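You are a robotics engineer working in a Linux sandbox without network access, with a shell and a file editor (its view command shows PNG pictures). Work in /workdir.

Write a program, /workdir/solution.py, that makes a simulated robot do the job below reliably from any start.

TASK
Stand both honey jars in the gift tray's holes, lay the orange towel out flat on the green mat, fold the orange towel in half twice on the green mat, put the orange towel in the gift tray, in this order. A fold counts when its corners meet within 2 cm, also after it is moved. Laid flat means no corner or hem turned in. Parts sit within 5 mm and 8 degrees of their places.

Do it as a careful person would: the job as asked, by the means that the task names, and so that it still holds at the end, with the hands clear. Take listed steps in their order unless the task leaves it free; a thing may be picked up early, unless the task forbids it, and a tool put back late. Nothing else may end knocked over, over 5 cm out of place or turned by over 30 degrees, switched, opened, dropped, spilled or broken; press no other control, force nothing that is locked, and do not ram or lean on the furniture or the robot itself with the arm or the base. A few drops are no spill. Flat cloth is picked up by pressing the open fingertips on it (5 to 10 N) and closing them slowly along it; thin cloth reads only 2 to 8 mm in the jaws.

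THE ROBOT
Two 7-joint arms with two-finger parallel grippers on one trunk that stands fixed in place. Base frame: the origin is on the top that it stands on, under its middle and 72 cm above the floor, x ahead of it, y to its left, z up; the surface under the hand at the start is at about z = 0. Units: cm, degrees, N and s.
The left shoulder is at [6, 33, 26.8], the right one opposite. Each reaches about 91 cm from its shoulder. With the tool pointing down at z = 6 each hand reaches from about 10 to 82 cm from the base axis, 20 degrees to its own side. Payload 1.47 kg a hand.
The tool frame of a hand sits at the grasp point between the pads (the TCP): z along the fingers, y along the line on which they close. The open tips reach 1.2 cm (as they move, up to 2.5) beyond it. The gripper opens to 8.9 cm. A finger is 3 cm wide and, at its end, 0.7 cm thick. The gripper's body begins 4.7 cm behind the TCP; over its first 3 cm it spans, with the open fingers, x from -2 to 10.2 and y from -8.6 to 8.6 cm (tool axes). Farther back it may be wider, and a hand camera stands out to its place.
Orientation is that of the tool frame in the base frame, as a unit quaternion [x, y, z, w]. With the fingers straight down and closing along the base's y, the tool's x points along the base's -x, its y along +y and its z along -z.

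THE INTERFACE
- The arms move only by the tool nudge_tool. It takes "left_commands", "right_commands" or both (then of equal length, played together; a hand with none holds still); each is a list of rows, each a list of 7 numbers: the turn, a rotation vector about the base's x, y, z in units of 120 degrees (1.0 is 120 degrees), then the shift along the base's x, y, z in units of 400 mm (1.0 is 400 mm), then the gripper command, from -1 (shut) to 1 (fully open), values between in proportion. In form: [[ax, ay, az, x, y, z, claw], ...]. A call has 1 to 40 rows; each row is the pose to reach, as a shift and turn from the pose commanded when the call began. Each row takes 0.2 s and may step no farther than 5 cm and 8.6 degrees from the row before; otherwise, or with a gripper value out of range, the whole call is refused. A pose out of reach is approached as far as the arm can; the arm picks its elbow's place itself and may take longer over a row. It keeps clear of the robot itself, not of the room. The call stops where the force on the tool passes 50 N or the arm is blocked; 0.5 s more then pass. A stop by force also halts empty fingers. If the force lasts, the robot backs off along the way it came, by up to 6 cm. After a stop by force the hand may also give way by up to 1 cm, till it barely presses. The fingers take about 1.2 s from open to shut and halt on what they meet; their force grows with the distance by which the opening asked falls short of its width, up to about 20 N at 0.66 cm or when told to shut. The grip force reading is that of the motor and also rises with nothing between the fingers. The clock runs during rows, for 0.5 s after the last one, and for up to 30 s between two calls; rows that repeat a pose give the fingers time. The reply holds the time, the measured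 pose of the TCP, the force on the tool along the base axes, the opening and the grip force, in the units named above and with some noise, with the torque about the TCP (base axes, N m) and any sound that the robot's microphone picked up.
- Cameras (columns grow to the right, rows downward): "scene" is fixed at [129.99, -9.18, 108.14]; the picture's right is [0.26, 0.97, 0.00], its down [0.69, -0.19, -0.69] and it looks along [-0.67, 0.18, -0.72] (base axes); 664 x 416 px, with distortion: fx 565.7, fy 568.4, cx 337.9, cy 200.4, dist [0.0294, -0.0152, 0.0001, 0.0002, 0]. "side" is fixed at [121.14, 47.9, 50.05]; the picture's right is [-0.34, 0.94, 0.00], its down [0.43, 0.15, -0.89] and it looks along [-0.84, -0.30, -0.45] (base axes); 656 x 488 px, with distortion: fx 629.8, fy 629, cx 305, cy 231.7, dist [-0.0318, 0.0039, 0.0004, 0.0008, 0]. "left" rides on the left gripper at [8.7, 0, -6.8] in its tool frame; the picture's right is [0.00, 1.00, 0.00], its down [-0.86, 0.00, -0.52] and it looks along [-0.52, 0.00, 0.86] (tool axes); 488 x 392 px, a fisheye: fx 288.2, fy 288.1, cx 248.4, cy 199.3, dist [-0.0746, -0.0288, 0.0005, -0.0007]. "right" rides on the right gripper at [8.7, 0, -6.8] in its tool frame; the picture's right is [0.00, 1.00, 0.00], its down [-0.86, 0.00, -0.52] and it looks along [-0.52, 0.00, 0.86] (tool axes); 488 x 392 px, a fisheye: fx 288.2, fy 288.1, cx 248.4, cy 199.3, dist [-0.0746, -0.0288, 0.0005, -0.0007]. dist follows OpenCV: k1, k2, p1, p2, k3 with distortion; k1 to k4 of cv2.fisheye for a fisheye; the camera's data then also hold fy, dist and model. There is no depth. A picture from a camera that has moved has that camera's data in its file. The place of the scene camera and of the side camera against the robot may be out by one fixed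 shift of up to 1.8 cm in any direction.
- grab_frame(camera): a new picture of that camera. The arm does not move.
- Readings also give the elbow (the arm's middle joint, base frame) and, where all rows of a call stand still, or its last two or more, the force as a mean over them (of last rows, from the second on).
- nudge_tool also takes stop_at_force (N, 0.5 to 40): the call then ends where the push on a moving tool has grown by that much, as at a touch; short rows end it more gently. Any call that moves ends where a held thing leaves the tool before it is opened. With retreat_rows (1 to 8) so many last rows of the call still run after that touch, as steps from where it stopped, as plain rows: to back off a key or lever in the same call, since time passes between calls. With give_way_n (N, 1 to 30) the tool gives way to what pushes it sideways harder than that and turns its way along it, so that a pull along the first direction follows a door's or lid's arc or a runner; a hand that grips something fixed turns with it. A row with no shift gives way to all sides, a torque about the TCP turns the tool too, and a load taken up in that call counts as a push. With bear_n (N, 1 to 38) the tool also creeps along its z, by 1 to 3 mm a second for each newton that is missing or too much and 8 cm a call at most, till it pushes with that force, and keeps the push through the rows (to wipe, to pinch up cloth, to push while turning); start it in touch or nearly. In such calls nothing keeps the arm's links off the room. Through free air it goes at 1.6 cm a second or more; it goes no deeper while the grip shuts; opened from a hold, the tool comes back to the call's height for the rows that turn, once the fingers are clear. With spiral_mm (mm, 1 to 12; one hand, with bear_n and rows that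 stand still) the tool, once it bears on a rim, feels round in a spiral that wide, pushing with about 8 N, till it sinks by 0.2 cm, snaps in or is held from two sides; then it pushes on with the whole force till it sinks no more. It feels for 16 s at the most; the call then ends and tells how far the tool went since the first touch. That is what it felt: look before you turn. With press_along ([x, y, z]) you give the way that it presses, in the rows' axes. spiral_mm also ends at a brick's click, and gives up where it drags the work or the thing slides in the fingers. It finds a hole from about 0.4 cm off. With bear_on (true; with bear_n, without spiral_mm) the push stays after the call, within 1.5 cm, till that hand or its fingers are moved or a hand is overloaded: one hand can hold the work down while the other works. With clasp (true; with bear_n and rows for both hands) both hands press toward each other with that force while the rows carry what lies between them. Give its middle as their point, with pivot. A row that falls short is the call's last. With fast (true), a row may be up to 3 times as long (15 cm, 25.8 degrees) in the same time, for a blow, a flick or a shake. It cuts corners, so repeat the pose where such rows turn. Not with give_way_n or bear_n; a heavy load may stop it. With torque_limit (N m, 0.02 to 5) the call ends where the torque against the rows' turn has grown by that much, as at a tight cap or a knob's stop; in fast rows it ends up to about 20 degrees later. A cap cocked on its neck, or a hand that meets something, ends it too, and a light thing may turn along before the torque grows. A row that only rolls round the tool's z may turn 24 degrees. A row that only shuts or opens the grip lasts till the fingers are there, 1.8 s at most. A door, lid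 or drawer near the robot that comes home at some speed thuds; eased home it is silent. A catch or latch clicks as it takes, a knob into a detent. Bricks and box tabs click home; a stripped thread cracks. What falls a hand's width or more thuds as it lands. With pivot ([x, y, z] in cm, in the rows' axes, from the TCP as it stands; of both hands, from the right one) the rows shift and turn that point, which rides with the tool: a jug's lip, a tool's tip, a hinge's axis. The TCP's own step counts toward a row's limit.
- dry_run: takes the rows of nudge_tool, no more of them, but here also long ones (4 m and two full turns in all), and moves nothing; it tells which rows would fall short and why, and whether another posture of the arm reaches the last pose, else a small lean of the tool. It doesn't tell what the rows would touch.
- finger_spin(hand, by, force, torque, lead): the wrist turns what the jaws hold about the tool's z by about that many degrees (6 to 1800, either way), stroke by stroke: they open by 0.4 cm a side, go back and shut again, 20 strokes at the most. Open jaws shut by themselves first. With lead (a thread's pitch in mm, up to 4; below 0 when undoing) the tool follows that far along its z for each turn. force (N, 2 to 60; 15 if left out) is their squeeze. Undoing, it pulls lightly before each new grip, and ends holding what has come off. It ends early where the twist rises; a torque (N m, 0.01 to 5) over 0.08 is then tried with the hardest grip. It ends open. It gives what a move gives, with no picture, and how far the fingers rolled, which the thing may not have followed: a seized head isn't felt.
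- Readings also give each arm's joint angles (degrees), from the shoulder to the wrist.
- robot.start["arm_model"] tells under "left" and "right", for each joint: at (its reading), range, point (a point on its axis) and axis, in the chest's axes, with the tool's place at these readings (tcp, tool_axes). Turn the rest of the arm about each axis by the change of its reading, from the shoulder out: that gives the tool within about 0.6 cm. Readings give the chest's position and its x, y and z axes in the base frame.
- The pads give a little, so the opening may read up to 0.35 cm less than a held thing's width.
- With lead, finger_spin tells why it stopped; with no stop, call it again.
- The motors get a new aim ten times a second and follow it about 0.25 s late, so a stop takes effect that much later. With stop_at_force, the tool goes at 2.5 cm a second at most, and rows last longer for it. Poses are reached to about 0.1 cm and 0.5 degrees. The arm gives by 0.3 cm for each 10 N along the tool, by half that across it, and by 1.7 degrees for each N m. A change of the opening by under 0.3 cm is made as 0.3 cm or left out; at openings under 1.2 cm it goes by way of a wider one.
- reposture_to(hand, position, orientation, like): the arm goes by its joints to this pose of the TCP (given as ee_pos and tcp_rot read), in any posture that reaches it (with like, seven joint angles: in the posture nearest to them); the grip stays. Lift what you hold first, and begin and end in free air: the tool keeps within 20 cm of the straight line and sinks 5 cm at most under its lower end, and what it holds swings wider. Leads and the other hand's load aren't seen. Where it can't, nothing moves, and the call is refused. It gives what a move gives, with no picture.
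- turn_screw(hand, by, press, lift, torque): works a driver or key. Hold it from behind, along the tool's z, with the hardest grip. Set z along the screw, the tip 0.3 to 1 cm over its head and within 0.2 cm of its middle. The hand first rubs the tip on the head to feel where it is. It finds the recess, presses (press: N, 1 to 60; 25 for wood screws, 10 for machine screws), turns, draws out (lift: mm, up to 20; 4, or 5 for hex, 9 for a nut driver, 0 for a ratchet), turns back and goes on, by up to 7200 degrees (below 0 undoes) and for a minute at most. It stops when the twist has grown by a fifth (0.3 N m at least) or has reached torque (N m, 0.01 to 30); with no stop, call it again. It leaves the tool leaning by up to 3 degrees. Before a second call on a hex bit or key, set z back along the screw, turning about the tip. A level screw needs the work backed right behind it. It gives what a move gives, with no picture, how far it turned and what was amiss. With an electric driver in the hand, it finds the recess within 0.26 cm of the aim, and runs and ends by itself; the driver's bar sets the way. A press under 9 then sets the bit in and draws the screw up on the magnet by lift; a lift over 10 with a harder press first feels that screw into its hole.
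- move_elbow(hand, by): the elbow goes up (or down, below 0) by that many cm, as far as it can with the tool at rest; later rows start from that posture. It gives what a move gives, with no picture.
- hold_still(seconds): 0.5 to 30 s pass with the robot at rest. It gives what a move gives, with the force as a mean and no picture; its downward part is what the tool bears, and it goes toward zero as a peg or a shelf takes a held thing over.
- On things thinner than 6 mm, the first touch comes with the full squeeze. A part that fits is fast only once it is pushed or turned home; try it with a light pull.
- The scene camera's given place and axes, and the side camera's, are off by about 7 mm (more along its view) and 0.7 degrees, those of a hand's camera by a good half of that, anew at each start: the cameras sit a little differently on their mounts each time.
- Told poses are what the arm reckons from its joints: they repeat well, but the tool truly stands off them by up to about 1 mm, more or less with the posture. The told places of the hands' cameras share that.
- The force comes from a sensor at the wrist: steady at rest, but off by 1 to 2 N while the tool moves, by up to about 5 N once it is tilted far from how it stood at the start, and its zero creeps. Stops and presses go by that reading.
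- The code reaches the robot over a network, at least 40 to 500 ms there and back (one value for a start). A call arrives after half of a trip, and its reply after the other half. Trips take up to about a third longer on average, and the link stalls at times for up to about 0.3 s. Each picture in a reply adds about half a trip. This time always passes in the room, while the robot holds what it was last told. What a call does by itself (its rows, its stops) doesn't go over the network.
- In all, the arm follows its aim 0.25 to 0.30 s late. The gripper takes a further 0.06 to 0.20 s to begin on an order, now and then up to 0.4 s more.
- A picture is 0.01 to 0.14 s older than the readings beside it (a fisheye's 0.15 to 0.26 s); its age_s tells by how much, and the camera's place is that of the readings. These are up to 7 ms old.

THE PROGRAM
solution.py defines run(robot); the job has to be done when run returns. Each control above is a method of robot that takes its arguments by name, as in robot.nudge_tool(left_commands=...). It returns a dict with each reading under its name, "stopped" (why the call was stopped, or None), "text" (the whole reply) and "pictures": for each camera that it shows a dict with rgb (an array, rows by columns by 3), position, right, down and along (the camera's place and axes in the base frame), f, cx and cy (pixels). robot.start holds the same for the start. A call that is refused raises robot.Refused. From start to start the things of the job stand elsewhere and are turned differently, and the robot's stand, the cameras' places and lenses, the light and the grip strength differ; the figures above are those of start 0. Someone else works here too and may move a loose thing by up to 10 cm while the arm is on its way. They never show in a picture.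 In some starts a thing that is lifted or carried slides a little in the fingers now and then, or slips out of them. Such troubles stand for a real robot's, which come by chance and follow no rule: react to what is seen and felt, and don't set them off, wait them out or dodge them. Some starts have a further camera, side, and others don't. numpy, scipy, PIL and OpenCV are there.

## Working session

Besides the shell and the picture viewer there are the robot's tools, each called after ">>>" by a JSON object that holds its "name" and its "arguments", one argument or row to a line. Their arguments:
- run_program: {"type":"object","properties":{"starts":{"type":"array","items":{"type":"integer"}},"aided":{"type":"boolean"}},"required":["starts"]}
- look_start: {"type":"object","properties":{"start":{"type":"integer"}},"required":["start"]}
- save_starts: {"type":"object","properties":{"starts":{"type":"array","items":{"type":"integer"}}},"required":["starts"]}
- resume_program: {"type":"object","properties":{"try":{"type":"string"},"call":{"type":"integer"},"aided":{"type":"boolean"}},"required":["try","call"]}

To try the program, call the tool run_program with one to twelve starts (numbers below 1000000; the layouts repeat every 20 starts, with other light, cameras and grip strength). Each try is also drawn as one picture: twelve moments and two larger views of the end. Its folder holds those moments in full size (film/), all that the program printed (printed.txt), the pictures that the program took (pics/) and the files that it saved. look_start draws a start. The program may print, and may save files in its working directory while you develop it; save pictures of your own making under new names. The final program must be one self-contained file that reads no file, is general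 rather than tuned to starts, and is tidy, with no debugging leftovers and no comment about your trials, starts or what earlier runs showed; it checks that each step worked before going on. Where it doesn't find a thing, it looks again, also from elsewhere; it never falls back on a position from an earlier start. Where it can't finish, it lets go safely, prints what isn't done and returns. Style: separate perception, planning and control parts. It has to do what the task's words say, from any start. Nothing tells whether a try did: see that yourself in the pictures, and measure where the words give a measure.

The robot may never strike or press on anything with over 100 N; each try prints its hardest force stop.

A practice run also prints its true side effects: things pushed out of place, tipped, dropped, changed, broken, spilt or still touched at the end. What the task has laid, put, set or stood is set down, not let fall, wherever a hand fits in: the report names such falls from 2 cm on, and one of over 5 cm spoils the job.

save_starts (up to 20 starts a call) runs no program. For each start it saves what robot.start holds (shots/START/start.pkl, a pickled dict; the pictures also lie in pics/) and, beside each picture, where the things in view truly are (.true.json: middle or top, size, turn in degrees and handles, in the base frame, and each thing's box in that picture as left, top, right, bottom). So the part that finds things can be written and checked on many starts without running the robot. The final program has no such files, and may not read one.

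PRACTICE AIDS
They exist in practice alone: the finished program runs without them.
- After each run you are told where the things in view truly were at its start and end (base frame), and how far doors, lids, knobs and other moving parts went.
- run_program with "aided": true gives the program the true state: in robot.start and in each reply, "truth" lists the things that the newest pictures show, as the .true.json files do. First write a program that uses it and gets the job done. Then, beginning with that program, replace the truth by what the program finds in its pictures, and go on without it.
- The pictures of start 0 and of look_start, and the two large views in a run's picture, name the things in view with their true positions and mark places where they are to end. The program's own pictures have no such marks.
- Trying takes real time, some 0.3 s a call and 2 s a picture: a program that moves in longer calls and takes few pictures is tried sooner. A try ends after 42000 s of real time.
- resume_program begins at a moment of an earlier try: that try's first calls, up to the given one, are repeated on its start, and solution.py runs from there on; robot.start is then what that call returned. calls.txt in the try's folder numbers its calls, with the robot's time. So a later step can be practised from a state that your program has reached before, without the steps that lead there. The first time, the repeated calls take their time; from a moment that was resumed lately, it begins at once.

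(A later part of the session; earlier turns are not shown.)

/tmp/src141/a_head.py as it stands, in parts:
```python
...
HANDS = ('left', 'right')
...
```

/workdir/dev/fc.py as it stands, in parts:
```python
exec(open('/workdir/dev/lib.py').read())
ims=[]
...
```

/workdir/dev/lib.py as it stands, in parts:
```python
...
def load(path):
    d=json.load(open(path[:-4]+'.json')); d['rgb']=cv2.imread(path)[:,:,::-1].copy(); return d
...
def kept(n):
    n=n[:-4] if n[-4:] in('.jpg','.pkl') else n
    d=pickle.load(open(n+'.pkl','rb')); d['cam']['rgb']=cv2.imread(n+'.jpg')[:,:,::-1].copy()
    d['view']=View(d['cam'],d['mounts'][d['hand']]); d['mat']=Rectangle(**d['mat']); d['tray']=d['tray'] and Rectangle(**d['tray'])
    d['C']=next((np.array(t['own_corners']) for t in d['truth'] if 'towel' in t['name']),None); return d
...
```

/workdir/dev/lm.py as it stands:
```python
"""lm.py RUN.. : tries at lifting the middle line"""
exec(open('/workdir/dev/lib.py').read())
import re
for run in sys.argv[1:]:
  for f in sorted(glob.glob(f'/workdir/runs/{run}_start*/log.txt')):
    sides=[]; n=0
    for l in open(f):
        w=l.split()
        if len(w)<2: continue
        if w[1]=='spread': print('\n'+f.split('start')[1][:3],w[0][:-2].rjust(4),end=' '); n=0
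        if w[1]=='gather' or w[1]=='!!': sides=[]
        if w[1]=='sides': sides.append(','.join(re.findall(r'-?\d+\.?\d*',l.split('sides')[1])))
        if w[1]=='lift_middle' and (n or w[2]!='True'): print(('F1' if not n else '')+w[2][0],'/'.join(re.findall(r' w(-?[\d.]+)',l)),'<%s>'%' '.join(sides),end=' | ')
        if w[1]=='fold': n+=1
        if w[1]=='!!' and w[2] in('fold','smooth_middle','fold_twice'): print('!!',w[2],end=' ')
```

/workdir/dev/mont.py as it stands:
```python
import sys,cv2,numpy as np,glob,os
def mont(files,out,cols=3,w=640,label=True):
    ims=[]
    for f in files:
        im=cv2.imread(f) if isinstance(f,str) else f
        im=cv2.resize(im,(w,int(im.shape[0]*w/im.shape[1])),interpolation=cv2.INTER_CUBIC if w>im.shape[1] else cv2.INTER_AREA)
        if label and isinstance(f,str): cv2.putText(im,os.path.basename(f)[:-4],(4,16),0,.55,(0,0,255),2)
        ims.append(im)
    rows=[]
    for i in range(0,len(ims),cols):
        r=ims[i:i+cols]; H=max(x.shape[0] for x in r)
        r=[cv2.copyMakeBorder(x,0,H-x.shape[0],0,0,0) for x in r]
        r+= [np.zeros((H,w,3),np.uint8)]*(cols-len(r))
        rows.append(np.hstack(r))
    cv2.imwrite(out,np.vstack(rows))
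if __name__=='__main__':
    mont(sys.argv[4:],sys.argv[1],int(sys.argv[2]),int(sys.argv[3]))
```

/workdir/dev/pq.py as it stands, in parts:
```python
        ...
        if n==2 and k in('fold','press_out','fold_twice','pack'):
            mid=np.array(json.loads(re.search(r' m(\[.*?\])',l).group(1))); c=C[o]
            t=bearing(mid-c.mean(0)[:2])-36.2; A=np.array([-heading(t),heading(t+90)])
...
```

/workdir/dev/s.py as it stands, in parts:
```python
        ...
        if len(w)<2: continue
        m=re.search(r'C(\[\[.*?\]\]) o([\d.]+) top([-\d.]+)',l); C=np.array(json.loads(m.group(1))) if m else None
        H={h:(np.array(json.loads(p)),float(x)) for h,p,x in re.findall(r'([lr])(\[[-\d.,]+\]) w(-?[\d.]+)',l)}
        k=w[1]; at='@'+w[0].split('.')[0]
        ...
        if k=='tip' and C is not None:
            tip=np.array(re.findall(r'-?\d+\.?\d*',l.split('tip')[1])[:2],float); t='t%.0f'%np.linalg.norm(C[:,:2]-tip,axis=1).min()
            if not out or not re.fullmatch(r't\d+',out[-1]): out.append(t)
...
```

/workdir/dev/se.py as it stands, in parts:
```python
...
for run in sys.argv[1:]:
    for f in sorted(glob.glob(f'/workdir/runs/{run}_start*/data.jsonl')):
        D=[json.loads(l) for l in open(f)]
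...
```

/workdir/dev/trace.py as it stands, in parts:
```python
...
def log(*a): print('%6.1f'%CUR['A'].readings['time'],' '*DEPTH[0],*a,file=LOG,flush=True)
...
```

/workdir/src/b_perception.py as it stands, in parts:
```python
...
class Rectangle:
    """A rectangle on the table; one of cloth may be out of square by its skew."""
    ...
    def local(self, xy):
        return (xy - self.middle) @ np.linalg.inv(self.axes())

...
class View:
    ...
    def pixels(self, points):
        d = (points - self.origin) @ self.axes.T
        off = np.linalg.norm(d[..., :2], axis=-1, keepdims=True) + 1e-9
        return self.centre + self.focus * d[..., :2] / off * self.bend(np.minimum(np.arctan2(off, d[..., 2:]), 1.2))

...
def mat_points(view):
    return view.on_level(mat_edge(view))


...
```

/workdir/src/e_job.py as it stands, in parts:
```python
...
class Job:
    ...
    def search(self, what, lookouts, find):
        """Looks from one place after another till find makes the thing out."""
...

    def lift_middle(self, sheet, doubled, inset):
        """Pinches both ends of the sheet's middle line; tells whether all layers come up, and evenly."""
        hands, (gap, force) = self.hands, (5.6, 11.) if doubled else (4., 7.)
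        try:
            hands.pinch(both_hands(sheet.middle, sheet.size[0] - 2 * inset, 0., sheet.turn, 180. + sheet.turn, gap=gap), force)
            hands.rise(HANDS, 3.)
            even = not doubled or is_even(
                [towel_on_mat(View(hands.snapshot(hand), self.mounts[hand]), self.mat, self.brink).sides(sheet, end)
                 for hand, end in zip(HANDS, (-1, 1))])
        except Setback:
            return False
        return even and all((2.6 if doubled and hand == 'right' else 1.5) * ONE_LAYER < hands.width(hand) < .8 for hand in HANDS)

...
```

View /workdir/dev/m.png

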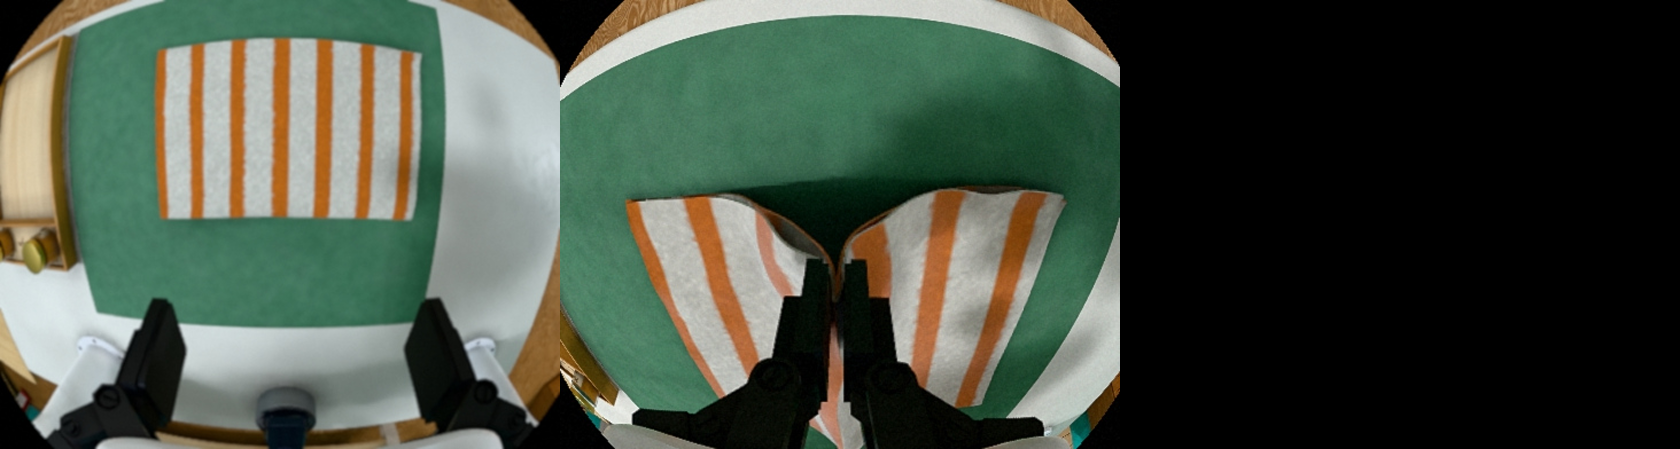

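```bash
cd /workdir && cat > dev/f3.py <<'EOF'
exec(open('/workdir/dev/lib.py').read())
import re
ROWS=[]
for run in sys.argv[1:]:
  for f in sorted(glob.glob(f'/workdir/runs/{run}_start*/log.txt')):
    L=open(f).read().splitlines(); DD=list(map(json.loads,open(f.replace('log.txt','data.jsonl'))))
    for i,l in enumerate(L):
        if ' unbend_corners R' in l:
            C=np.array(eval(re.search(r'C(\[\[.*?\]\])',l).group(1))); m=re.search(r' m(\[.*?\])',l); m=np.array(eval(m.group(1))) if m else None
            t=float(l.split()[0])
            r=[d for d in DD if d['tag']=='rect' and abs(d['t']-t)<.3][-1]; D=r['R']
            G=[d for d in DD if d['tag']=='gather' and 0<d['t']-t<30]
            if not G: continue
            S=Rectangle(np.array(D[:2]),D[2],np.array(D[3:5]),D[5])
            loc=S.local(C[:,:2])
            hm=[loc[list(p),1].mean() for p in sorted([(0,1),(2,3)],key=lambda p:C[list(p),2].sum())]
            sides=[]; 
            for k in L[i+1:]:
                w=k.split()
                if w[1]=='sides': sides.append([float(x) for x in re.findall(r'-?\d+\.?\d*',k.split('sides')[1])])
                if w[1]=='lift_middle': break
            if len(sides)<2: continue
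            tips=[S.local(np.array(G[0]['tips'][h][:2])) for h in HANDS]
            ROWS.append(dict(s=f.split('start')[1][:3],run=run,t=t,ok=w[2][0]=='T',c=S.local(m)[1] if m is not None else np.nan,bot=hm[0],top=hm[1],tl=tips[0][1],tr=tips[1][1],dl=sides[0][1]-sides[0][0],dr=sides[1][1]-sides[1][0],pic=r['pic'],R=D,w=re.findall(r' w(-?[\d.]+)',k)))
            print(run,ROWS[-1]['s'],'%5d'%t,w[2][0],'/'.join(ROWS[-1]['w']),'centre %5.2f hem bot %5.2f top %5.2f'%(ROWS[-1]['c'],*hm),'tips y %5.2f %5.2f'%(tips[0][1],tips[1][1]),'in %.1f %.1f'%(tips[0][0]+S.size[0]/2,S.size[0]/2-tips[1][0]),'hemx %5.2f %5.2f'%tuple(loc[list(p),0].mean()-S.size[0]/2 for p in sorted([(0,1),(2,3)],key=lambda p:C[list(p),2].sum())),'x%.0f'%D[0],'diff',*['%5.1f'%(s[1]-s[0]) for s in sides])
pickle.dump(ROWS,open('/tmp/f3.pkl','wb'))
EOF
python3 dev/f3.py 114 117 138 139 141 | sort -k4,4 -k12,12n
```

```text
114 149   484 F 0.44/1.20 centre -0.11 hem bot  0.06 top -0.49 tips y  0.02  0.06 in 1.5 1.6 hemx -0.02 -0.12 x39 diff  -1.1  -0.5
117 165   451 F 0.41/1.20 centre -0.00 hem bot  0.24 top -0.36 tips y  0.06  0.01 in 1.6 1.7 hemx -0.06 -0.22 x44 diff  -1.0  -1.3
138 183   905 F 0.36/1.15 centre -0.25 hem bot -0.56 top -0.36 tips y  0.05 -0.04 in 1.5 1.6 hemx  0.01 -0.09 x44 diff  -1.8  -0.8
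117 175   426 F 0.36/1.20 centre -0.04 hem bot  0.07 top -0.23 tips y -0.02  0.10 in 1.7 1.6 hemx -0.05 -0.26 x44 diff  -1.6  -0.9
138 183   453 F 0.48/1.15 centre -0.16 hem bot -0.21 top -0.21 tips y  0.07  0.05 in 1.6 1.6 hemx  0.07  0.07 x44 diff  -1.1  -1.4
141 227   588 F 0.23/0.44 centre -0.10 hem bot  0.30 top -0.17 tips y -0.01 -0.07 in 1.6 1.6 hemx -0.18 -0.86 x28 diff  -0.7  -1.3
117 162   509 F 0.43/0.29 centre  0.12 hem bot  0.34 top -0.10 tips y  0.07  0.08 in 1.7 1.6 hemx -0.02  0.03 x44 diff  -1.1   0.9
141 204   486 F 0.36/0.36 centre -0.07 hem bot -0.40 top -0.10 tips y  0.03 -0.27 in 1.5 1.5 hemx -0.06 -0.01 x44 diff  -0.3  -1.8
141 210   749 F 0.43/0.24 centre -0.13 hem bot -0.16 top -0.06 tips y -0.22  0.13 in 1.7 1.6 hemx -0.29 -0.09 x44 diff   0.0   0.5
141 208   417 F 0.60/0.28 centre  0.03 hem bot  0.15 top -0.05 tips y -0.03  0.01 in 1.7 1.5 hemx -0.02 -0.07 x44 diff  -0.6  -0.3
117 162  1225 F 0.36/0.29 centre  0.09 hem bot -0.00 top -0.00 tips y -0.02  0.05 in 1.7 1.6 hemx  0.01 -0.19 x44 diff  -1.0   0.1
117 173   807 F 0.47/0.29 centre  0.05 hem bot -0.03 top  0.02 tips y -0.01 -0.02 in 1.6 1.6 hemx -0.23  0.17 x44 diff   0.3  -0.1
138 181   510 F 0.36/0.60 centre  0.07 hem bot  0.27 top  0.02 tips y  0.02 -0.18 in 1.6 1.6 hemx -0.04 -0.29 x44 diff  -2.0   0.9
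138 180   948 F 0.36/0.36 centre -0.10 hem bot -0.27 top  0.03 tips y  0.07 -0.10 in 1.6 1.5 hemx  0.11  0.11 x44 diff  -0.2  -2.3
117 176   469 F 0.41/0.22 centre  0.17 hem bot  0.45 top  0.05 tips y -0.11 -0.04 in 1.6 1.5 hemx -0.16 -0.11 x29 diff  -2.2   1.1
141 212  1225 F 0.49/0.59 centre  0.16 hem bot -0.01 top  0.09 tips y -0.07 -0.05 in 1.5 1.6 hemx -0.13  0.07 x44 diff   0.4   1.0
117 179  1701 F 0.32/0.27 centre -0.01 hem bot -0.15 top  0.10 tips y -0.05  0.07 in 1.5 1.6 hemx -0.15 -0.04 x39 diff   1.6   0.1
141 212   407 F 0.43/0.49 centre  0.16 hem bot  0.46 top  0.11 tips y  0.04 -0.24 in 1.5 1.4 hemx -0.05 -0.10 x44 diff  -1.9   0.2
138 184   803 F 0.52/0.40 centre -0.02 hem bot -0.13 top  0.17 tips y  0.08  0.09 in 1.6 1.5 hemx -0.03 -0.18 x44 diff  -0.6   0.9
139 213  1841 F 0.39/0.45 centre  0.11 hem bot -0.23 top  0.17 tips y  0.01 -0.16 in 1.6 1.7 hemx -0.28 -0.27 x44 diff   1.0   1.7
139 213  1223 F 0.59/0.25 centre  0.13 hem bot  0.03 top  0.18 tips y  0.12  0.02 in 1.6 1.6 hemx -0.35 -0.25 x44 diff   1.3   2.2
138 191   499 F 0.53/0.44 centre  0.19 hem bot  0.44 top  0.19 tips y  0.08  0.09 in 1.6 1.6 hemx -0.11 -0.06 x44 diff  -0.3   2.1
117 173  1305 F 0.36/0.29 centre  0.06 hem bot  0.05 top  0.25 tips y -0.07 -0.05 in 1.6 1.6 hemx -0.06 -0.21 x44 diff  -0.5   0.1
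141 204  1649 T 0.36/0.44 centre -0.09 hem bot -0.23 top -0.33 tips y  0.01 -0.04 in 1.5 1.6 hemx -0.10 -0.16 x44 diff   0.0   0.5
138 186   439 T 0.43/0.47 centre -0.06 hem bot  0.04 top -0.31 tips y  0.09 -0.12 in 1.6 1.6 hemx -0.15 -0.06 x44 diff   0.2  -0.3
139 209  1988 T 0.36/0.44 centre -0.07 hem bot  0.34 top -0.31 tips y -0.00 -0.08 in 1.6 1.6 hemx -0.47 -0.78 x39 diff  -0.6  -0.7
141 218   533 T 0.35/0.51 centre  0.09 hem bot  0.23 top -0.27 tips y  0.08 -0.04 in 1.5 1.6 hemx  0.05 -0.05 x44 diff  -0.6  -0.7
141 203   459 T 0.40/0.53 centre  0.01 hem bot  0.09 top -0.26 tips y  0.16 -0.05 in 1.7 1.5 hemx -0.05 -0.21 x44 diff  -0.2   0.0
141 229   654 T 0.40/0.44 centre -0.16 hem bot -0.01 top -0.26 tips y  0.01  0.08 in 1.6 1.7 hemx -0.25 -0.35 x39 diff   0.1  -0.7
114 140   514 T 0.46/0.49 centre -0.05 hem bot  0.05 top -0.25 tips y  0.06  0.00 in 1.6 1.6 hemx -0.07 -0.08 x44 diff   0.2  -0.6
117 179   943 T 0.41/0.41 centre -0.02 hem bot  0.09 top -0.25 tips y -0.06 -0.06 in 1.6 1.6 hemx  0.07 -0.29 x39 diff  -0.3   0.1
139 211   684 T 0.40/0.47 centre -0.02 hem bot  0.20 top -0.25 tips y  0.07 -0.02 in 1.6 1.7 hemx -0.04 -0.10 x44 diff  -0.4  -0.3
138 190   597 T 0.39/0.48 centre -0.09 hem bot  0.21 top -0.24 tips y  0.01  0.12 in 1.6 1.5 hemx  0.01 -0.24 x44 diff  -0.3  -0.1
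139 201   444 T 0.44/0.44 centre  0.09 hem bot  0.21 top -0.24 tips y  0.01  0.02 in 1.5 1.6 hemx -0.12 -0.17 x44 diff  -0.4  -0.3
138 196   461 T 0.36/0.52 centre  0.09 hem bot  0.41 top -0.20 tips y  0.02  0.03 in 1.5 1.6 hemx -0.25 -0.06 x29 diff  -0.9  -0.7
114 150   520 T 0.35/0.45 centre  0.00 hem bot  0.16 top -0.19 tips y -0.04  0.01 in 1.5 1.6 hemx -0.11 -0.15 x44 diff  -0.4  -0.4
139 200   476 T 0.47/0.47 centre -0.08 hem bot  0.21 top -0.19 tips y  0.09  0.06 in 1.6 1.5 hemx -0.20 -0.26 x44 diff  -0.1  -0.1
139 213   397 T 0.48/0.45 centre  0.09 hem bot  0.20 top -0.19 tips y -0.06  0.04 in 1.5 1.6 hemx -0.10 -0.16 x44 diff  -0.2   0.0
138 194   428 T 0.34/0.46 centre  0.00 hem bot  0.07 top -0.18 tips y  0.03  0.15 in 1.6 1.6 hemx -0.05 -0.30 x44 diff   0.0  -0.3
117 169  1032 T 0.39/0.45 centre -0.06 hem bot  0.18 top -0.16 tips y -0.04 -0.01 in 1.6 1.6 hemx -0.07  0.03 x39 diff   0.1   0.4
139 207   642 T 0.36/0.48 centre  0.01 hem bot -0.16 top -0.16 tips y  0.05 -0.19 in 1.5 1.6 hemx -0.26 -0.11 x29 diff  -0.2   1.0
138 197   436 T 0.35/0.53 centre -0.06 hem bot  0.15 top -0.15 tips y -0.07 -0.09 in 1.5 1.6 hemx -0.03 -0.09 x29 diff  -0.3  -0.9
114 141   450 T 0.44/0.56 centre -0.02 hem bot  0.11 top -0.14 tips y  0.06 -0.07 in 1.6 1.6 hemx -0.16 -0.16 x44 diff  -0.8  -0.9
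114 151   449 T 0.37/0.51 centre  0.02 hem bot  0.22 top -0.13 tips y  0.00  0.03 in 1.6 1.6 hemx -0.09 -0.19 x44 diff  -0.7   0.0
139 209   492 T 0.36/0.48 centre  0.03 hem bot  0.07 top -0.13 tips y  0.06  0.02 in 1.6 1.6 hemx -0.28 -0.19 x39 diff  -0.3   0.1
117 177   434 T 0.40/0.64 centre -0.03 hem bot  0.08 top -0.12 tips y -0.02 -0.03 in 1.7 1.7 hemx -0.11 -0.32 x29 diff  -1.0   0.1
139 214   415 T 0.43/0.49 centre  0.13 hem bot  0.33 top -0.12 tips y -0.11  0.20 in 1.5 1.6 hemx -0.07 -0.12 x44 diff  -1.0  -0.2
114 143   443 T 0.36/0.43 centre -0.06 hem bot  0.19 top -0.11 tips y -0.08 -0.05 in 1.6 1.6 hemx -0.13 -0.13 x44 diff  -0.1  -0.5
117 160   440 T 0.43/0.49 centre  0.04 hem bot  0.25 top -0.10 tips y -0.03  0.08 in 1.6 1.6 hemx  0.13 -0.17 x44 diff  -1.2  -0.5
141 204   978 T 0.40/0.44 centre -0.07 hem bot -0.04 top -0.09 tips y  0.03 -0.01 in 1.6 1.6 hemx -0.20 -0.15 x44 diff   0.1   0.0
114 146   974 T 0.48/0.48 centre  0.02 hem bot -0.03 top -0.08 tips y -0.02 -0.05 in 1.5 1.7 hemx -0.23 -0.13 x44 diff  -0.3  -0.2
114 154   420 T 0.43/0.43 centre  0.12 hem bot  0.22 top -0.08 tips y  0.06 -0.01 in 1.6 1.6 hemx -0.03 -0.13 x44 diff  -0.3  -1.0
139 217   495 T 0.36/0.64 centre  0.05 hem bot  0.08 top -0.07 tips y -0.01 -0.02 in 1.6 1.6 hemx -0.18 -0.18 x29 diff  -0.5   0.2
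117 172   734 T 0.35/0.45 centre -0.04 hem bot -0.11 top -0.06 tips y  0.07  0.09 in 1.6 1.6 hemx -0.11 -0.16 x44 diff   0.4   0.3
139 202   748 T 0.45/0.35 centre  0.04 hem bot  0.10 top -0.05 tips y -0.03 -0.11 in 1.6 1.5 hemx  0.05  0.01 x44 diff  -1.2   0.1
138 198   489 T 0.35/0.49 centre -0.02 hem bot  0.32 top -0.03 tips y  0.03 -0.22 in 1.6 1.6 hemx  0.00 -0.09 x44 diff  -0.5  -0.7
141 236   908 T 0.40/0.60 centre  0.04 hem bot -0.10 top -0.00 tips y  0.07 -0.05 in 1.7 1.6 hemx -0.13  0.02 x29 diff  -0.3   0.6
114 146   391 T 0.39/0.48 centre -0.01 hem bot -0.29 top  0.01 tips y -0.05 -0.07 in 1.5 1.5 hemx -0.16 -0.26 x44 diff  -0.7   0.0
117 167   472 T 0.52/0.48 centre  0.03 hem bot  0.20 top  0.02 tips y -0.05 -0.21 in 1.6 1.5 hemx -0.01 -0.27 x28 diff  -0.6  -0.3
117 168   461 T 0.36/0.47 centre  0.03 hem bot  0.17 top  0.02 tips y  0.07 -0.02 in 1.6 1.6 hemx -0.14 -0.19 x44 diff  -0.1   0.0
139 205   422 T 0.36/0.47 centre  0.06 hem bot -0.02 top  0.03 tips y  0.20 -0.01 in 1.6 1.6 hemx  0.01  0.00 x44 diff  -1.0   0.1
141 210  1489 T 0.41/0.36 centre -0.11 hem bot -0.27 top  0.03 tips y -0.03 -0.03 in 1.5 1.6 hemx -0.12 -0.12 x44 diff  -0.3   0.4
114 144   472 T 0.39/0.64 centre  0.06 hem bot  0.10 top  0.05 tips y -0.03  0.11 in 1.5 1.5 hemx  0.01 -0.29 x44 diff   0.1  -0.1
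139 219   390 T 0.45/0.53 centre -0.07 hem bot -0.27 top  0.08 tips y  0.12 -0.01 in 1.6 1.6 hemx -0.16 -0.11 x39 diff  -0.3   0.7
141 215   796 T 0.41/0.44 centre -0.04 hem bot -0.01 top  0.09 tips y  0.06  0.07 in 1.5 1.5 hemx -0.15 -0.16 x44 diff   0.3   0.0
114 158   464 T 0.45/0.40 centre -0.08 hem bot -0.20 top  0.10 tips y  0.09 -0.05 in 1.6 1.6 hemx  0.01 -0.14 x44 diff  -0.3   0.7
141 208   824 T 0.52/0.48 centre -0.07 hem bot -0.35 top  0.10 tips y  0.02  0.03 in 1.6 1.6 hemx  0.01  0.00 x44 diff  -1.0   0.5
117 175  1677 T 0.36/0.48 centre -0.07 hem bot -0.13 top  0.12 tips y  0.15 -0.17 in 1.7 1.6 hemx -0.07 -0.27 x44 diff  -1.3   0.6
117 162  1854 T 0.40/0.49 centre  0.10 hem bot  0.04 top  0.14 tips y -0.19 -0.15 in 1.7 1.5 hemx -0.00 -0.11 x44 diff  -0.8  -0.4
117 173  1843 T 0.40/0.61 centre  0.06 hem bot  0.01 top  0.16 tips y -0.11 -0.05 in 1.6 1.6 hemx -0.11 -0.11 x44 diff   0.0  -0.1
117 167  1055 T 0.40/0.48 centre  0.02 hem bot -0.14 top  0.20 tips y -0.06 -0.17 in 1.6 1.6 hemx -0.38 -0.03 x29 diff   0.9   0.2
```

```bash
cd /workdir && cat > dev/f4.py <<'EOF'
exec(open('/workdir/dev/lib.py').read())
ROWS=pickle.load(open('/tmp/f3.pkl','rb')); X=[]
for r in ROWS:
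    if not os.path.exists(r['pic']+'.pkl'): continue
    d=kept(r['pic']); v=d['view']; T=[t for t in d['truth'] if 'mat' in t['name']][0]
    if not X: print(T)
    tm=Rectangle(np.array(T['top'][:2]),d['mat'].turn,d['mat'].size)
    P=tm.local(mat_points(v)); S=Rectangle(np.array(r['R'][:2]),r['R'][2],np.array(r['R'][3:5]),r['R'][5]); x0=tm.local(S.middle)[0]
    e=[np.median(P[(abs(P[:,0]-x0)<12)&(abs(P[:,1]-s*25.5)<1.),1])-s*25.5 for s in (-1,1)]
    X.append([r['c'],d['mat'].middle[1]-tm.middle[1],*e,r['ok']])
    print(r['run'],r['s'],'T' if r['ok'] else 'F','c %5.2f fit %5.2f edges %5.2f %5.2f'%tuple(X[-1][:4]),'turn %.2f'%d['mat'].turn,d['mat'].size)
X=np.array(X); X=X[~np.isnan(X).any(1)]; print(np.corrcoef(X.T)); print(X.mean(0),X.std(0))
EOF
python3 dev/f4.py 2>&1 | tail -52
```

```text
117 175 T c -0.07 fit  0.05 edges  0.05  0.06 turn -0.08 [46.02 51.01]
117 176 F c  0.17 fit -0.04 edges -0.15 -0.04 turn -0.09 [45.99 51.  ]
117 177 T c -0.03 fit -0.22 edges -0.00 -0.40 turn -0.05 [46.1  50.86]
117 179 T c -0.02 fit -0.00 edges  0.05 -0.04 turn 0.16 [45.99 50.99]
117 179 F c -0.01 fit -0.00 edges  0.03 -0.10 turn 0.16 [45.99 50.99]
138 180 F c -0.10 fit -0.01 edges  0.11 -0.02 turn 0.25 [45.98 51.01]
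138 181 F c  0.07 fit  0.02 edges -0.03  0.08 turn -0.23 [45.97 51.01]
138 183 F c -0.16 fit  0.14 edges  0.17  0.22 turn 0.25 [45.98 51.01]
138 183 F c -0.25 fit  0.14 edges  0.18  0.20 turn 0.25 [45.98 51.01]
138 184 F c -0.02 fit -0.00 edges -0.06 -0.04 turn -0.23 [45.99 51.  ]
138 186 T c -0.06 fit  0.01 edges  0.01 -0.06 turn 0.19 [45.98 50.98]
138 190 T c -0.09 fit  0.04 edges  0.06 -0.01 turn -0.11 [45.98 50.97]
138 191 F c  0.19 fit -0.01 edges -0.11 -0.33 turn -0.23 [45.92 50.97]
138 194 T c  0.00 fit -0.12 edges -0.09 -0.11 turn 0.08 [46.04 50.99]
138 196 T c  0.09 fit -0.06 edges -0.07 -0.05 turn -0.02 [46.   50.98]
138 197 T c -0.06 fit -0.05 edges  0.03 -0.26 turn 0.01 [45.98 50.97]
138 198 T c -0.02 fit  0.09 edges  0.03  0.03 turn -0.15 [46.   50.99]
139 200 T c -0.08 fit  0.09 edges  0.06  0.08 turn -0.11 [46.02 51.02]
139 201 T c  0.09 fit  0.01 edges -0.03 -0.20 turn -0.09 [45.95 51.  ]
139 202 T c  0.04 fit  0.03 edges  0.05 -0.02 turn 0.05 [45.92 50.99]
139 205 T c  0.06 fit -0.00 edges -0.03 -0.11 turn -0.06 [46.   50.97]
139 207 T c  0.01 fit  0.04 edges  0.06 -0.08 turn 0.08 [45.97 51.  ]
139 209 T c  0.03 fit  0.02 edges  0.04 -0.05 turn 0.12 [46.02 50.98]
139 209 T c -0.07 fit  0.02 edges  0.04 -0.07 turn 0.12 [46.02 50.98]
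139 211 T c -0.02 fit  0.01 edges  0.01 -0.79 turn -0.01 [45.98 50.99]
139 213 T c  0.09 fit -0.15 edges -0.12 -0.28 turn 0.03 [45.99 50.96]
139 213 F c  0.13 fit -0.15 edges -0.14 -0.35 turn 0.03 [45.99 50.96]
139 213 F c  0.11 fit -0.15 edges -0.15 -0.35 turn 0.03 [45.99 50.96]
139 214 T c  0.13 fit -0.01 edges -0.05 -0.10 turn -0.08 [46.   51.03]
139 217 T c  0.05 fit -0.08 edges  0.01 -0.15 turn 0.17 [45.97 50.99]
139 219 T c -0.07 fit  0.03 edges -0.00  0.06 turn 0.08 [46.   51.03]
141 203 T c  0.01 fit  0.08 edges  0.01  0.12 turn 0.03 [45.99 51.  ]
141 204 F c -0.07 fit  0.11 edges  0.07  0.05 turn 0.14 [45.98 51.02]
141 204 T c -0.07 fit  0.11 edges  0.12  0.06 turn 0.14 [45.98 51.02]
141 204 T c -0.09 fit  0.11 edges  0.11  0.11 turn 0.14 [45.98 51.02]
141 208 F c  0.03 fit  0.03 edges  0.07  0.03 turn -0.19 [45.96 51.01]
141 208 T c -0.07 fit  0.03 edges  0.07  0.06 turn -0.19 [45.96 51.01]
141 210 F c -0.13 fit -0.02 edges  0.03 -0.45 turn -0.06 [46.02 50.98]
141 210 T c -0.11 fit -0.02 edges  0.03 -0.20 turn -0.06 [46.02 50.98]
141 212 F c  0.16 fit -0.11 edges -0.15 -0.16 turn -0.16 [46.01 51.  ]
141 212 F c  0.16 fit -0.11 edges -0.14 -0.20 turn -0.16 [46.01 51.  ]
141 215 T c -0.04 fit  0.14 edges  0.02  0.06 turn -0.38 [46.03 51.01]
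141 218 T c  0.09 fit -0.15 edges -0.08 -0.25 turn 0.15 [45.94 50.95]
141 227 F c -0.10 fit  0.05 edges  0.06  0.07 turn 0.18 [46.   51.01]
141 229 T c -0.16 fit  0.05 edges  0.09 -0.01 turn 0.23 [45.95 50.98]
141 236 T c  0.04 fit -0.02 edges -0.03 -0.03 turn 0.13 [46.03 51.01]
[[ 1.   -0.56 -0.85 -0.27 -0.11]
 [-0.56  1.    0.74  0.59  0.14]
 [-0.85  0.74  1.    0.4   0.17]
 [-0.27  0.59  0.4   1.    0.  ]
 [-0.11  0.14  0.17  0.    1.  ]]
[ 0.    0.01  0.   -0.09  0.68] [0.09 0.08 0.08 0.17 0.47]
```

```bash
cd /workdir && cat > dev/f5.py <<'EOF'
exec(open('/workdir/dev/lib.py').read())
def finger_offset(d,hand,show_=None):
    v=d['view']; c=d['cam']; told=np.array([c['right'],c['down'],c['along']])
    ty=told[0]; tz=-.516*told[1]+.857*told[2]; tx=np.cross(ty,tz); tcp=np.array(c['position'])-8.7*tx+6.8*tz
    xs=np.arange(-1.5,1.5,.05); ys=np.arange(-7,7.001,.02)
    P=tcp+xs[:,None,None]*tx+ys[None,:,None]*ty+1.2*tz
    g=cv2.remap(np.float32(c['rgb']).max(-1),np.float32(v.pixels(P)),None,cv2.INTER_LINEAR)
    if show_ is not None: show_.append(np.uint8(np.dstack([g]*3)))
    lo=np.percentile(g,3); bg=cv2.dilate(g,np.ones((1,21)))
    m=np.clip((bg-g)/(bg-lo+1e-3),0,1)*(bg>lo+35)+(bg<=lo+35)
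    m=m*(cv2.dilate(np.uint8(g<lo+20),np.ones((1,15)))>0)
    e=cv2.GaussianBlur(np.float32(m),(0,0),2)
    sc=[-np.sum((np.roll(e,-k,1)-e[:,::-1])**2) for k in range(-30,31)]
    return (np.argmax(sc)-30)*.01
ims=[]
for f in sorted(glob.glob('/workdir/keep/141_start*'))+sorted(glob.glob('/workdir/keep/138_start*')):
    out={h:[] for h in HANDS}
    for n in sorted(glob.glob(f+'/*.jpg')):
        d=kept(n); h=d['hand']
        if d['aim'][h][6]>8.8 and len(out[h])<7: out[h].append(finger_offset(d,h,ims if len(ims)<8 else None))
    print(f[-3:],*[f'{h} {np.median(out[h]):5.2f} {np.array(out[h])}' for h in HANDS])
mont(ims,'/workdir/dev/m.png',2,700)
EOF
python3 dev/f5.py
```

```text
203 left  0.23 [0.22 0.21 0.23 0.23 0.3  0.23 0.23] right -0.15 [-0.15 -0.14 -0.14 -0.15]
204 left  0.03 [0.03 0.02 0.03 0.03 0.04 0.03 0.03] right -0.15 [-0.15 -0.15 -0.15 -0.15 -0.15 -0.15 -0.15]
206 left  0.07 [0.08 0.07 0.07 0.07 0.08 0.07 0.08] right  0.10 [0.1 0.1 0.1 0.1 0.1 0.1 0.1]
208 left  0.30 [0.3  0.11 0.3  0.3  0.27 0.26 0.3 ] right  0.03 [0.03 0.03 0.02 0.02 0.02 0.03 0.03]
210 left  0.06 [ 0.06 -0.3   0.2   0.3   0.03  0.3  -0.24] right  0.02 [0.03 0.   0.   0.04 0.09 0.   0.02]
212 left  0.22 [0.21 0.21 0.22 0.21 0.22 0.22 0.22] right -0.21 [-0.21 -0.2  -0.2  -0.21 -0.21 -0.21 -0.21]
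215 left -0.04 [-0.04 -0.05 -0.04  0.02 -0.04 -0.04 -0.04] right -0.06 [-0.06 -0.06 -0.06 -0.06 -0.06 -0.06 -0.06]
218 left  0.00 [0.09 0.   0.   0.   0.09 0.13 0.  ] right -0.11 [-0.11 -0.11 -0.1  -0.11]
227 left  0.05 [0.05 0.05 0.05 0.11 0.07 0.05 0.05] right -0.02 [-0.01 -0.02 -0.01 -0.02 -0.02 -0.03 -0.03]
229 left -0.11 [-0.12 -0.12 -0.11 -0.11 -0.11 -0.12 -0.11] right  0.14 [0.14 0.14 0.14 0.14 0.14 0.14 0.13]
236 left  0.06 [0.03 0.04 0.06 0.07 0.07 0.03 0.06] right -0.06 [-0.06 -0.07 -0.06 -0.06 -0.08 -0.06  0.01]
237 left -0.04 [ 0.1  -0.04 -0.06  0.03  0.13 -0.07 -0.07] right  0.10 [0.06 0.1  0.1  0.1  0.06 0.1  0.1 ]
180 left -0.06 [-0.08 -0.08 -0.06 -0.03  0.07 -0.08 -0.06] right -0.06 [-0.12 -0.06 -0.06 -0.13 -0.12 -0.05 -0.06]
181 left  0.16 [0.16 0.15 0.16 0.16 0.3  0.15 0.16] right  0.00 [ 0.    0.    0.    0.   -0.01]
183 left -0.01 [ 0.01 -0.02 -0.01 -0.01  0.17 -0.02 -0.01] right -0.10 [-0.1 -0.1 -0.1 -0.1 -0.1 -0.1 -0.1]
184 left  0.00 [0.02 0.   0.   0.01 0.05 0.   0.  ] right -0.09 [-0.09 -0.09 -0.09 -0.09 -0.09 -0.09 -0.09]
186 left -0.13 [-0.05 -0.15 -0.13 -0.15 -0.12 -0.13 -0.13] right  0.00 [ 0.    0.    0.   -0.01]
187 left  0.15 [0.15 0.14 0.15 0.13 0.19 0.14 0.15] right  0.14 [0.12 0.12 0.14 0.14 0.14 0.14 0.14]
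190 left  0.04 [0.04 0.03 0.04 0.05 0.07 0.04 0.04] right -0.12 [-0.12 -0.12 -0.12 -0.12 -0.12 -0.12]
191 left  0.22 [0.3  0.21 0.23 0.22 0.24 0.22 0.22] right  0.13 [0.13 0.13 0.13 0.13 0.13 0.13 0.13]
194 left -0.07 [-0.09 -0.08 -0.07 -0.07 -0.07 -0.07 -0.06] right -0.15 [-0.16 -0.14 -0.13 -0.17]
196 left  0.15 [0.13 0.15 0.14 0.15 0.16 0.13 0.15] right  0.21 [0.21 0.21 0.21 0.2  0.21 0.19 0.25]
197 left  0.00 [-0.02 -0.04  0.    0.16  0.18 -0.04  0.  ] right  0.00 [0. 0. 0. 0.]
198 left  0.05 [ 0.05 -0.01  0.16  0.06  0.03  0.    0.11] right -0.06 [-0.06 -0.06 -0.06 -0.06]
```

```bash
cd /workdir && python3 dev/lm.py 114 117 | grep ' F' | cut -c1-200; cat dev/y6.py; cat dev/q.py; cat dev/build.sh; cat dev/last.sh; python3 - <<'EOF'
import pickle
for n in ('141_start212/0407.6','138_start183/0453','138_start191/0499'):
    import glob
    f=glob.glob('/workdir/keep/'+n+'*.pkl')
    for g in f: print(g,pickle.load(open(g,'rb'))['call'])
EOF
grep -n ' 40[5-9]\.' runs/141_start212/calls.txt | head -5; head -3 runs/141_start212/calls.txt
```

```text
149  392 F 0.44/1.20 <13.5,12.4 13.9,13.4> | F 0.40/1.20 <13.9,13.2 13.7,13.7> | F 0.40/1.20 <12.9,12.8 14.,14.> | !! fold 
162  432 F 0.43/0.29 <13.7,12.6 13.7,14.6> | F 0.43/1.21 <13.1,13. 14.,13.> | F 0.43/1.21 <13.,11.8 13.8,13.1> | !! fold 
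162 1144 F 0.36/0.29 <13.5,12.5 13.9,14.> | T 0.49/0.36 <13.7,12.4 13.2,13.3> | !! fold 
165  373 F 0.41/1.20 <13.8,12.8 14.,12.7> | T 0.41/0.41 <13.7,13.2 12.2,12.5> | 
173  737 F 0.47/0.29 <13.1,13.4 13.9,13.8> | T 0.44/0.36 <12.9,13.7 12.2,12.3> | !! fold 
173 1236 F 0.36/0.29 <13.3,12.8 13.9,14.> | T 0.40/0.40 <12.7,12.9 12.2,12.9> | !! fold_twice 
175  343 F 0.36/1.20 <13.8,12.2 13.9,13.> | F 0.41/1.20 <13.,11.4 13.9,12.8> | F 0.43/1.20 <13.4,13.4 13.7,12.9> | !! fold 
176  394 F 0.41/0.22 <14.6,12.4 13.,14.1> | F 0.44/1.26 <14.,12.6 13.8,12.9> | T 0.44/0.44 <13.6,12.4 12.8,12.8> | 
179 1629 F 0.32/0.27 <11.8,13.4 13.5,13.6> | F 0.27/0.27 <13.5,13. 11.9,13.2> | T 0.35/0.51 <11.3,10.8 12.2,12.9> | 

# ---- resume harness: each queue entry is a python snippet
def say(*a): log('>',*a)
def restore(name):
    import glob
    d=pickle.load(open(sorted(glob.glob(f'/workdir/keep/{name}/*.pkl'))[-1],'rb'))
    J.mounts,J.mat,J.tray,J.brink=d['mounts'],Rectangle(**d['mat']),Rectangle(**d['tray']),d['brink']
def _run(robot):
    Q=json.load(open('/workdir/dev/queue.json')); P=Q.pop(0); json.dump(Q,open('/workdir/dev/queue.json','w'))
    J=globals()['J']=Job(robot); H=globals()['H']=J.hands; H.call('hold_still',seconds=.5)
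    try: exec(P,globals())
    except Setback as e: say('!!',e)
def TC(): return np.array(tw()['own_corners'])
def show(tag):
    C=TC(); say(tag,'spread %.1f'%max(np.linalg.norm(a-b) for a in C for b in C),'at',C[3,:2],str(np.round(C-[*C[3,:2],0],1).tolist()).replace(' ',''),'w %.2f %.2f'%(H.width('left'),H.width('right')))


def crop(cam,at,half):
    r=H.call('grab_frame',camera=cam)['pictures'][cam]; P=np.array(at,float)-r['position']; d=P@r['along']
    u=int(r['cx']+r['f']*(P@r['right'])/d); v=int(r['cy']+r['f']*(P@r['down'])/d); w=int(2*half*r['f']/d)
    return cv2.resize(cv2.getRectSubPix(r['rgb'][:,:,::-1].copy(),(w,w*3//4),(u,v)),(400,300),interpolation=cv2.INTER_CUBIC)
def see(tag,at=None,half=17.,cams=('scene','side')):
    at=[*(H.tips('left')[:2]-[0,5]),3.] if at is None else at; show(tag)
    ims=[]
    for c in cams:
        try: ims.append(crop(c,at,half))
        except Setback: pass
    im=np.vstack(ims); cv2.putText(im,tag,(4,18),0,.6,(0,0,255),2); cv2.imwrite('%s/see_%06.1f.png'%(KEEP,H.readings['time']),im)
def begin(run='117'):
    global P,CP
    restore('%s_start%d'%(run,S)); CP=compartment_of(J.tray); C=TC()[:,:2].mean(0)
    P=J.measure(Rectangle(C+PACKET_SIZE/2,0.,PACKET_SIZE),.6)[1]; show('begin')
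def result(): v,cp=J.look_into_tray(); c=towel_in_tray(v,cp); R=c.rectangle(PACKET_SIZE); show('result %s flaw %.1f'%(fmt(R),c.flaw(R))); return R
def watch_pack(tags='',way_in=None):
    def look(tag,at=None):
        if tag in tags.split(): see(tag,at)
    pleat,held_up=raising_spine(P); at=[*P.middle,3.]
    H.pinch({'right':pleat},6.,1.8); H.carry({'right':[held_up]},step=2.); look('up',at)
    way=clamping_spine(P,H.tips('right'))
    H.travel({'left':changed(way[0],shift=(0.,9.,8.))}); H.move({'left':way},step=2.5)
    H.carry({'left':[changed(way[-1],gap=gap) for gap in (3.,1.5,0.,0.)]}); look('clamp',at)
    along,outward=P.axes()
    H.move({'right':[changed(held_up,shift=(*2.*along,-1.))]}); H.set_gap(['right'],4.)
    H.move({'right':[changed(H.aim['right'],shift=(*(x*along+y*outward),z)) for x,y,z in ((2.,-4.,5.),(2.,-20.,12.))]}); look('released',at)
    W=(way_in or over_the_rim)(H.tips('left')[:2],CP); part=[]
    for k,p in enumerate(W):
        part.append(p)
        if 'way%d'%k in tags or k==len(W)-1: H.move({'left':part},step=2.); part=[]; look('way%d'%k)
    H.let_go(['left'],3.); result()
def shape(lifts=((8.5,40.),)):
    pleat,held_up=raising_spine(P); H.pinch({'right':pleat},6.,1.8); T=H.tips('right'); o=P.axes()[1]
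    for z,pitch in lifts:
        H.carry({'right':[fingertips('right',T[:2],z,P.turn+90.,0.,pitch*o)]},step=2.); show('up'); say('tips',H.tips('right'))
        for w in (watching(T[:2]+[-8,8],30.,180.,31.),watching(T[:2]+[-5,20],11.,270.,-24.)):
            H.move({'left':[watching(T[:2]+[-5,24],28.,225.,0.),w]}); H.snapshot('left')
def flat():
    C=TC()[:,:2]; cloth,R=J.measure(Rectangle(C.mean(0),0.,np.array([31.5,43.])))
    J.hem_phase=sum(cloth.stripe_phase(R.place(-R.size[0]/2,y),R.axes()[0]) for y in (-8.,0.,8.))
    say('flat',fmt(R),'flaw %.1f open %.2f top %.1f'%(cloth.flaw(R),tw()['lies_open'],tw()['top_z']),'diag %.1f %.1f'%(np.linalg.norm(C[0]-C[2]),np.linalg.norm(C[1]-C[3]))); return R
def unshear(R,by,force=4.):
    a,b=R.place(-12,17),R.place(12,-17); d=unit(b-a); yaw=nearest_turn(bearing(d)+90,180.)
    H.reach_down({'left':fingertips('left',a,0.,yaw),'right':fingertips('right',b,0.,yaw)})
    H.follow({h:[H.aim[h]]*3+[changed(H.aim[h],shift=(*(k*d*by/2),0.))]*2 for h,k in zip(HANDS,(-1,1))},step=.3,bear_n=force,press_along=[0,0,-1])
    C=TC(); say('pulled diag %.1f %.1f'%(np.linalg.norm(C[0]-C[2]),np.linalg.norm(C[1]-C[3])),H.readings['left_wrist_force'],H.readings['right_wrist_force'])
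    H.rise(HANDS)
def inward(R,tag): say(tag,*['(%4.1f %4.1f z%3.1f)'%(*(R.size/2-np.abs(R.local(t[:2]))),t[2]) for t in TC()[ORDER]])
def order():
    global ORDER; C=TC(); ORDER=[np.argmax((C-C.mean(0))[:,:2]@s) for s in ((-1,1),(-1,-1),(1,-1),(1,1))]
def reverse(R,side,gaps=(2.6,4.4,3.2,4.8),root=4.8,force=6.):
    hand=HANDS[side<0]; tip=R.place(R.size[0]/2,side*R.size[1]/2); u=-unit(np.array([1,side])@R.axes()); yaw=nearest_turn(bearing(u)+90.,180.)
    W=[raised(fingertips(hand,tip+(root-g/2)*u,.2,yaw,g),.45) for g in gaps]
    H.reach_down({hand:raised(W[0],-.45)})
    H.follow({hand:[W[0]]*2+[p for a,b in zip(W,W[1:]) for p in np.linspace(a,b,6)]},bear_n=force,press_along=[0,0,-1]); H.rise([hand]); inward(R,'reversed %d'%side)

def F1():
    C=TC()[:,:2]; return J.measure(Rectangle(C.mean(0)-[10.7,0],0.,np.array([21.5,31.5])),.6)[1]
def forces(): return [np.round(H.readings[h+'_wrist_force'],1) for h in HANDS]
def beartest(R):
    G=both_hands(R.middle,R.size[0]-3.2,0.,R.turn,180.+R.turn,gap=5.); H.reach_down(G); say('down',hs(),forces())
    for n in (1,1,3,6):
        t=H.readings['time']; H.follow({h:[H.aim[h]]*n for h in HANDS},bear_n=11.,press_along=[0,0,-1]); say(n,'%.2f'%(H.readings['time']-t),[round(H.at(h)[2],2) for h in HANDS],forces())
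    say(H.readings['text'][:900].replace('\n',' / '))
def pinch2(R,gap=5.,force=11.,dwell=8,inset=1.6,to=1.3,rows=7,off=0.,finish=True):
    order(); P=TC()[ORDER]; w=lambda C:np.array([C[0,1]-C[1,1],C[3,1]-C[2,1]])
    C=TC(); top=sorted(([0,1],[2,3]),key=lambda l:-C[l,2].sum()); W=lambda:np.array([np.ptp(TC()[l,1]) for l in top]); W0=W()
    H.reach_down(both_hands(R.middle+[0,off],R.size[0]-2*inset,0.,R.turn,180.+R.turn,gap=gap))
    H.follow({h:[H.aim[h]]*dwell+[changed(H.aim[h],gap=g) for g in np.linspace(gap,to,rows)] for h in HANDS},bear_n=force,press_along=[0,0,-1]); g=W0-W()
    H.set_gap(HANDS,0.); H.rise(HANDS,2.); g2=W0-W(); H.rise(HANDS,3.)
    say('gap %.1f F%d dwell %d inset %.1f off %.1f:'%(gap,force,dwell,inset,off),'w %.2f %.2f'%(H.width('left'),H.width('right')),g,g2,W0-W())
    if finish and min(W0-W())>6.2:
        size=np.array([R.size[1]/2,R.size[0]]); crease=np.array([min(J.brink-4.,56.)-size[0],max(J.mat.corners()[:,1].min()+size[1]/2+2.5,0.)])
        H.carry(in_turn(*combing(R,H.span(),J.brink,crease,35)),step=2.2); show('laid')
    H.put_back(HANDS)
def wings(tag):
    K=np.array(tw()['corners'])-H.tips('left'); say(tag,'wings',*[k for k in sorted(K,key=lambda k:-k[1])[:2]],'top',tw()['top_z'])
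def rim_way(tilts=(14,12,13,16,16,14,9),xs=(.3,)*6,yaw=185.5):
    def way(held,cp):
        pts=[(held+[1.,3.],5.,40.)]+[(cp.place(x,y),h,r) for x,(y,h,r) in zip(xs,((-19.6,5,35),(-13.6,9,38),(-7.6,10,45),(-2.6,8,45),(1.8,5,40),(4.2,1.8,27)))]
        return [fingertips('left',xy,h,cp.turn+yaw,lean=np.array([t,-r])@cp.axes()) for (xy,h,r),t in zip(pts,tilts)]
    return way
def try_pack(way=None,stops=()):
    J.take_spine(P); wings('clamped'); W=(way or over_the_rim)(H.tips('left')[:2],CP); first=0
    for k in (*stops,len(W)-1):
        H.move({'left':W[first:k+1]},step=2.); first=k+1; wings('way%d'%k)
    H.let_go(['left'],3.); result(); say(tw()['corners'],tw()['top_z'],tw()['centre'],CP.middle)
def way2(rows,yaw=185.5):
    def way(held,cp):
        return [fingertips('left',held+[1.,3.],5.,cp.turn+yaw,lean=np.array([14,-40])@cp.axes())]+[fingertips('left',cp.place(x,y),h,cp.turn+yaw,lean=np.array([t,-r])@cp.axes()) for x,y,h,t,r in rows]
    return way
def way3(first,rows,yaw=183.):
    def way(held,cp):
        return [fingertips('left',xy,h,cp.turn+yaw,lean=np.array([t,-r])@cp.axes()) for xy,h,t,r in [(held+r[:2],*r[2:]) for r in first]+[(cp.place(*r[:2]),*r[2:]) for r in rows]]
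    return way
def seq(R,tries):
    for k,(gap,force,inset,off,*more) in enumerate(tries):
        if k: R=J.smooth_middle(R)
        G=both_hands(R.middle+[0,off],R.size[0]-2*inset,0.,R.turn,180.+R.turn+(more or [0])[0],gap=gap)
        try: H.pinch(G,force); H.rise(HANDS,3.)
        except Setback as e: say(e)
        sd=[towel_on_mat(View(H.snapshot(h),J.mounts[h]),J.mat,J.brink).sides(R,e) for h,e in zip(HANDS,(-1,1))]
        say((gap,force,inset,off,*more),'w %.2f %.2f'%(H.width('left'),H.width('right')),*sd); H.put_back(HANDS)
def unjam(R,roll=25.):
    G=both_hands(R.middle,R.size[0]-3.2,0.,R.turn,180.+R.turn,gap=5.6); H.pinch(G,11.); w=lambda t:say(t,'w %.2f %.2f'%(H.width('left'),H.width('right'))); w('pinched')
    if roll:
        a=H.aim['right'].copy(); T=H.tips('right')
        for r in (roll,-roll): H.follow({'right':[fingertips('right',T[:2],1.,a[3],0.,np.array([0.,r]))]*2}); w('rolled')
        H.follow({'right':[a]})
    H.rise(HANDS,3.); w('up'); say(*[towel_on_mat(View(H.snapshot(h),J.mounts[h]),J.mat,J.brink).sides(R,e) for h,e in zip(HANDS,(-1,1))]); show('up')
    size=np.array([R.size[1]/2,R.size[0]]); crease=np.array([min(J.brink-4.,56.)-size[0],max(J.mat.corners()[:,1].min()+size[1]/2+2.5,0.)])
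    H.carry(in_turn(*combing(R,H.span(),J.brink,crease,35)),step=2.2); show('laid'); H.put_back(HANDS); show('free')

def peer(tag=''):
    global P
    P=J.measure(P,.6)[1]; v=J.look('left',peering(P)); show('%s height %.2f'%(tag,corner_height(v,towel_on_mat(v,J.mat,J.brink,0.),P)))
def unb(root,gaps,force=6.,z=.5,ang=45.):
    u=heading(P.turn+ang); tip=P.corners()[0]; yaw=nearest_turn(bearing(u)+90.,150.)
    H.rub({'left':[fingertips('left',tip+(root-g/2)*u,z,yaw,g) for g in gaps]},force); show('unb %s %s'%(root,gaps))
def dwell(sec,force=6.):
    u=heading(P.turn+45); tip=P.corners()[0]; G=[fingertips('left',tip+k*u,.5,135.) for k in (4.,1.)]
    H.reach_down({'left':G[0]}); H.bear({'left':[raised(G[1],.45)]},3.); H.pin('left'); show('pinned'); H.call('hold_still',seconds=sec); H.rise(['left']); show('dwelt')
import sys,json; json.dump(sys.argv[1:],open('/workdir/dev/queue.json','w'))
#!/bin/bash
# usage: build.sh [dev files...]
cd /workdir; cat src/[a-e]_*.py "$@" > solution.py; python3 -m pyflakes solution.py 2>/dev/null; python3 -c "import solution"
#!/bin/bash
cd /workdir; for d in $(ls -dtr runs/* | tail -$1); do echo $d; grep '>' $d/log.txt | grep -v begin| cut -c11-${2:-130}; done; python3 dev/sv.py $1 4 350; date
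/workdir/keep/141_start212/0407.6.pkl 156
/workdir/keep/138_start183/0453.0.pkl 152
/workdir/keep/138_start191/0499.9.pkl 190
157:157 407.6 s nudge_tool
158:158 407.7 s grab_frame
1 3.4 s reposture_to
2 7.2 s reposture_to
3 9.6 s nudge_tool
```

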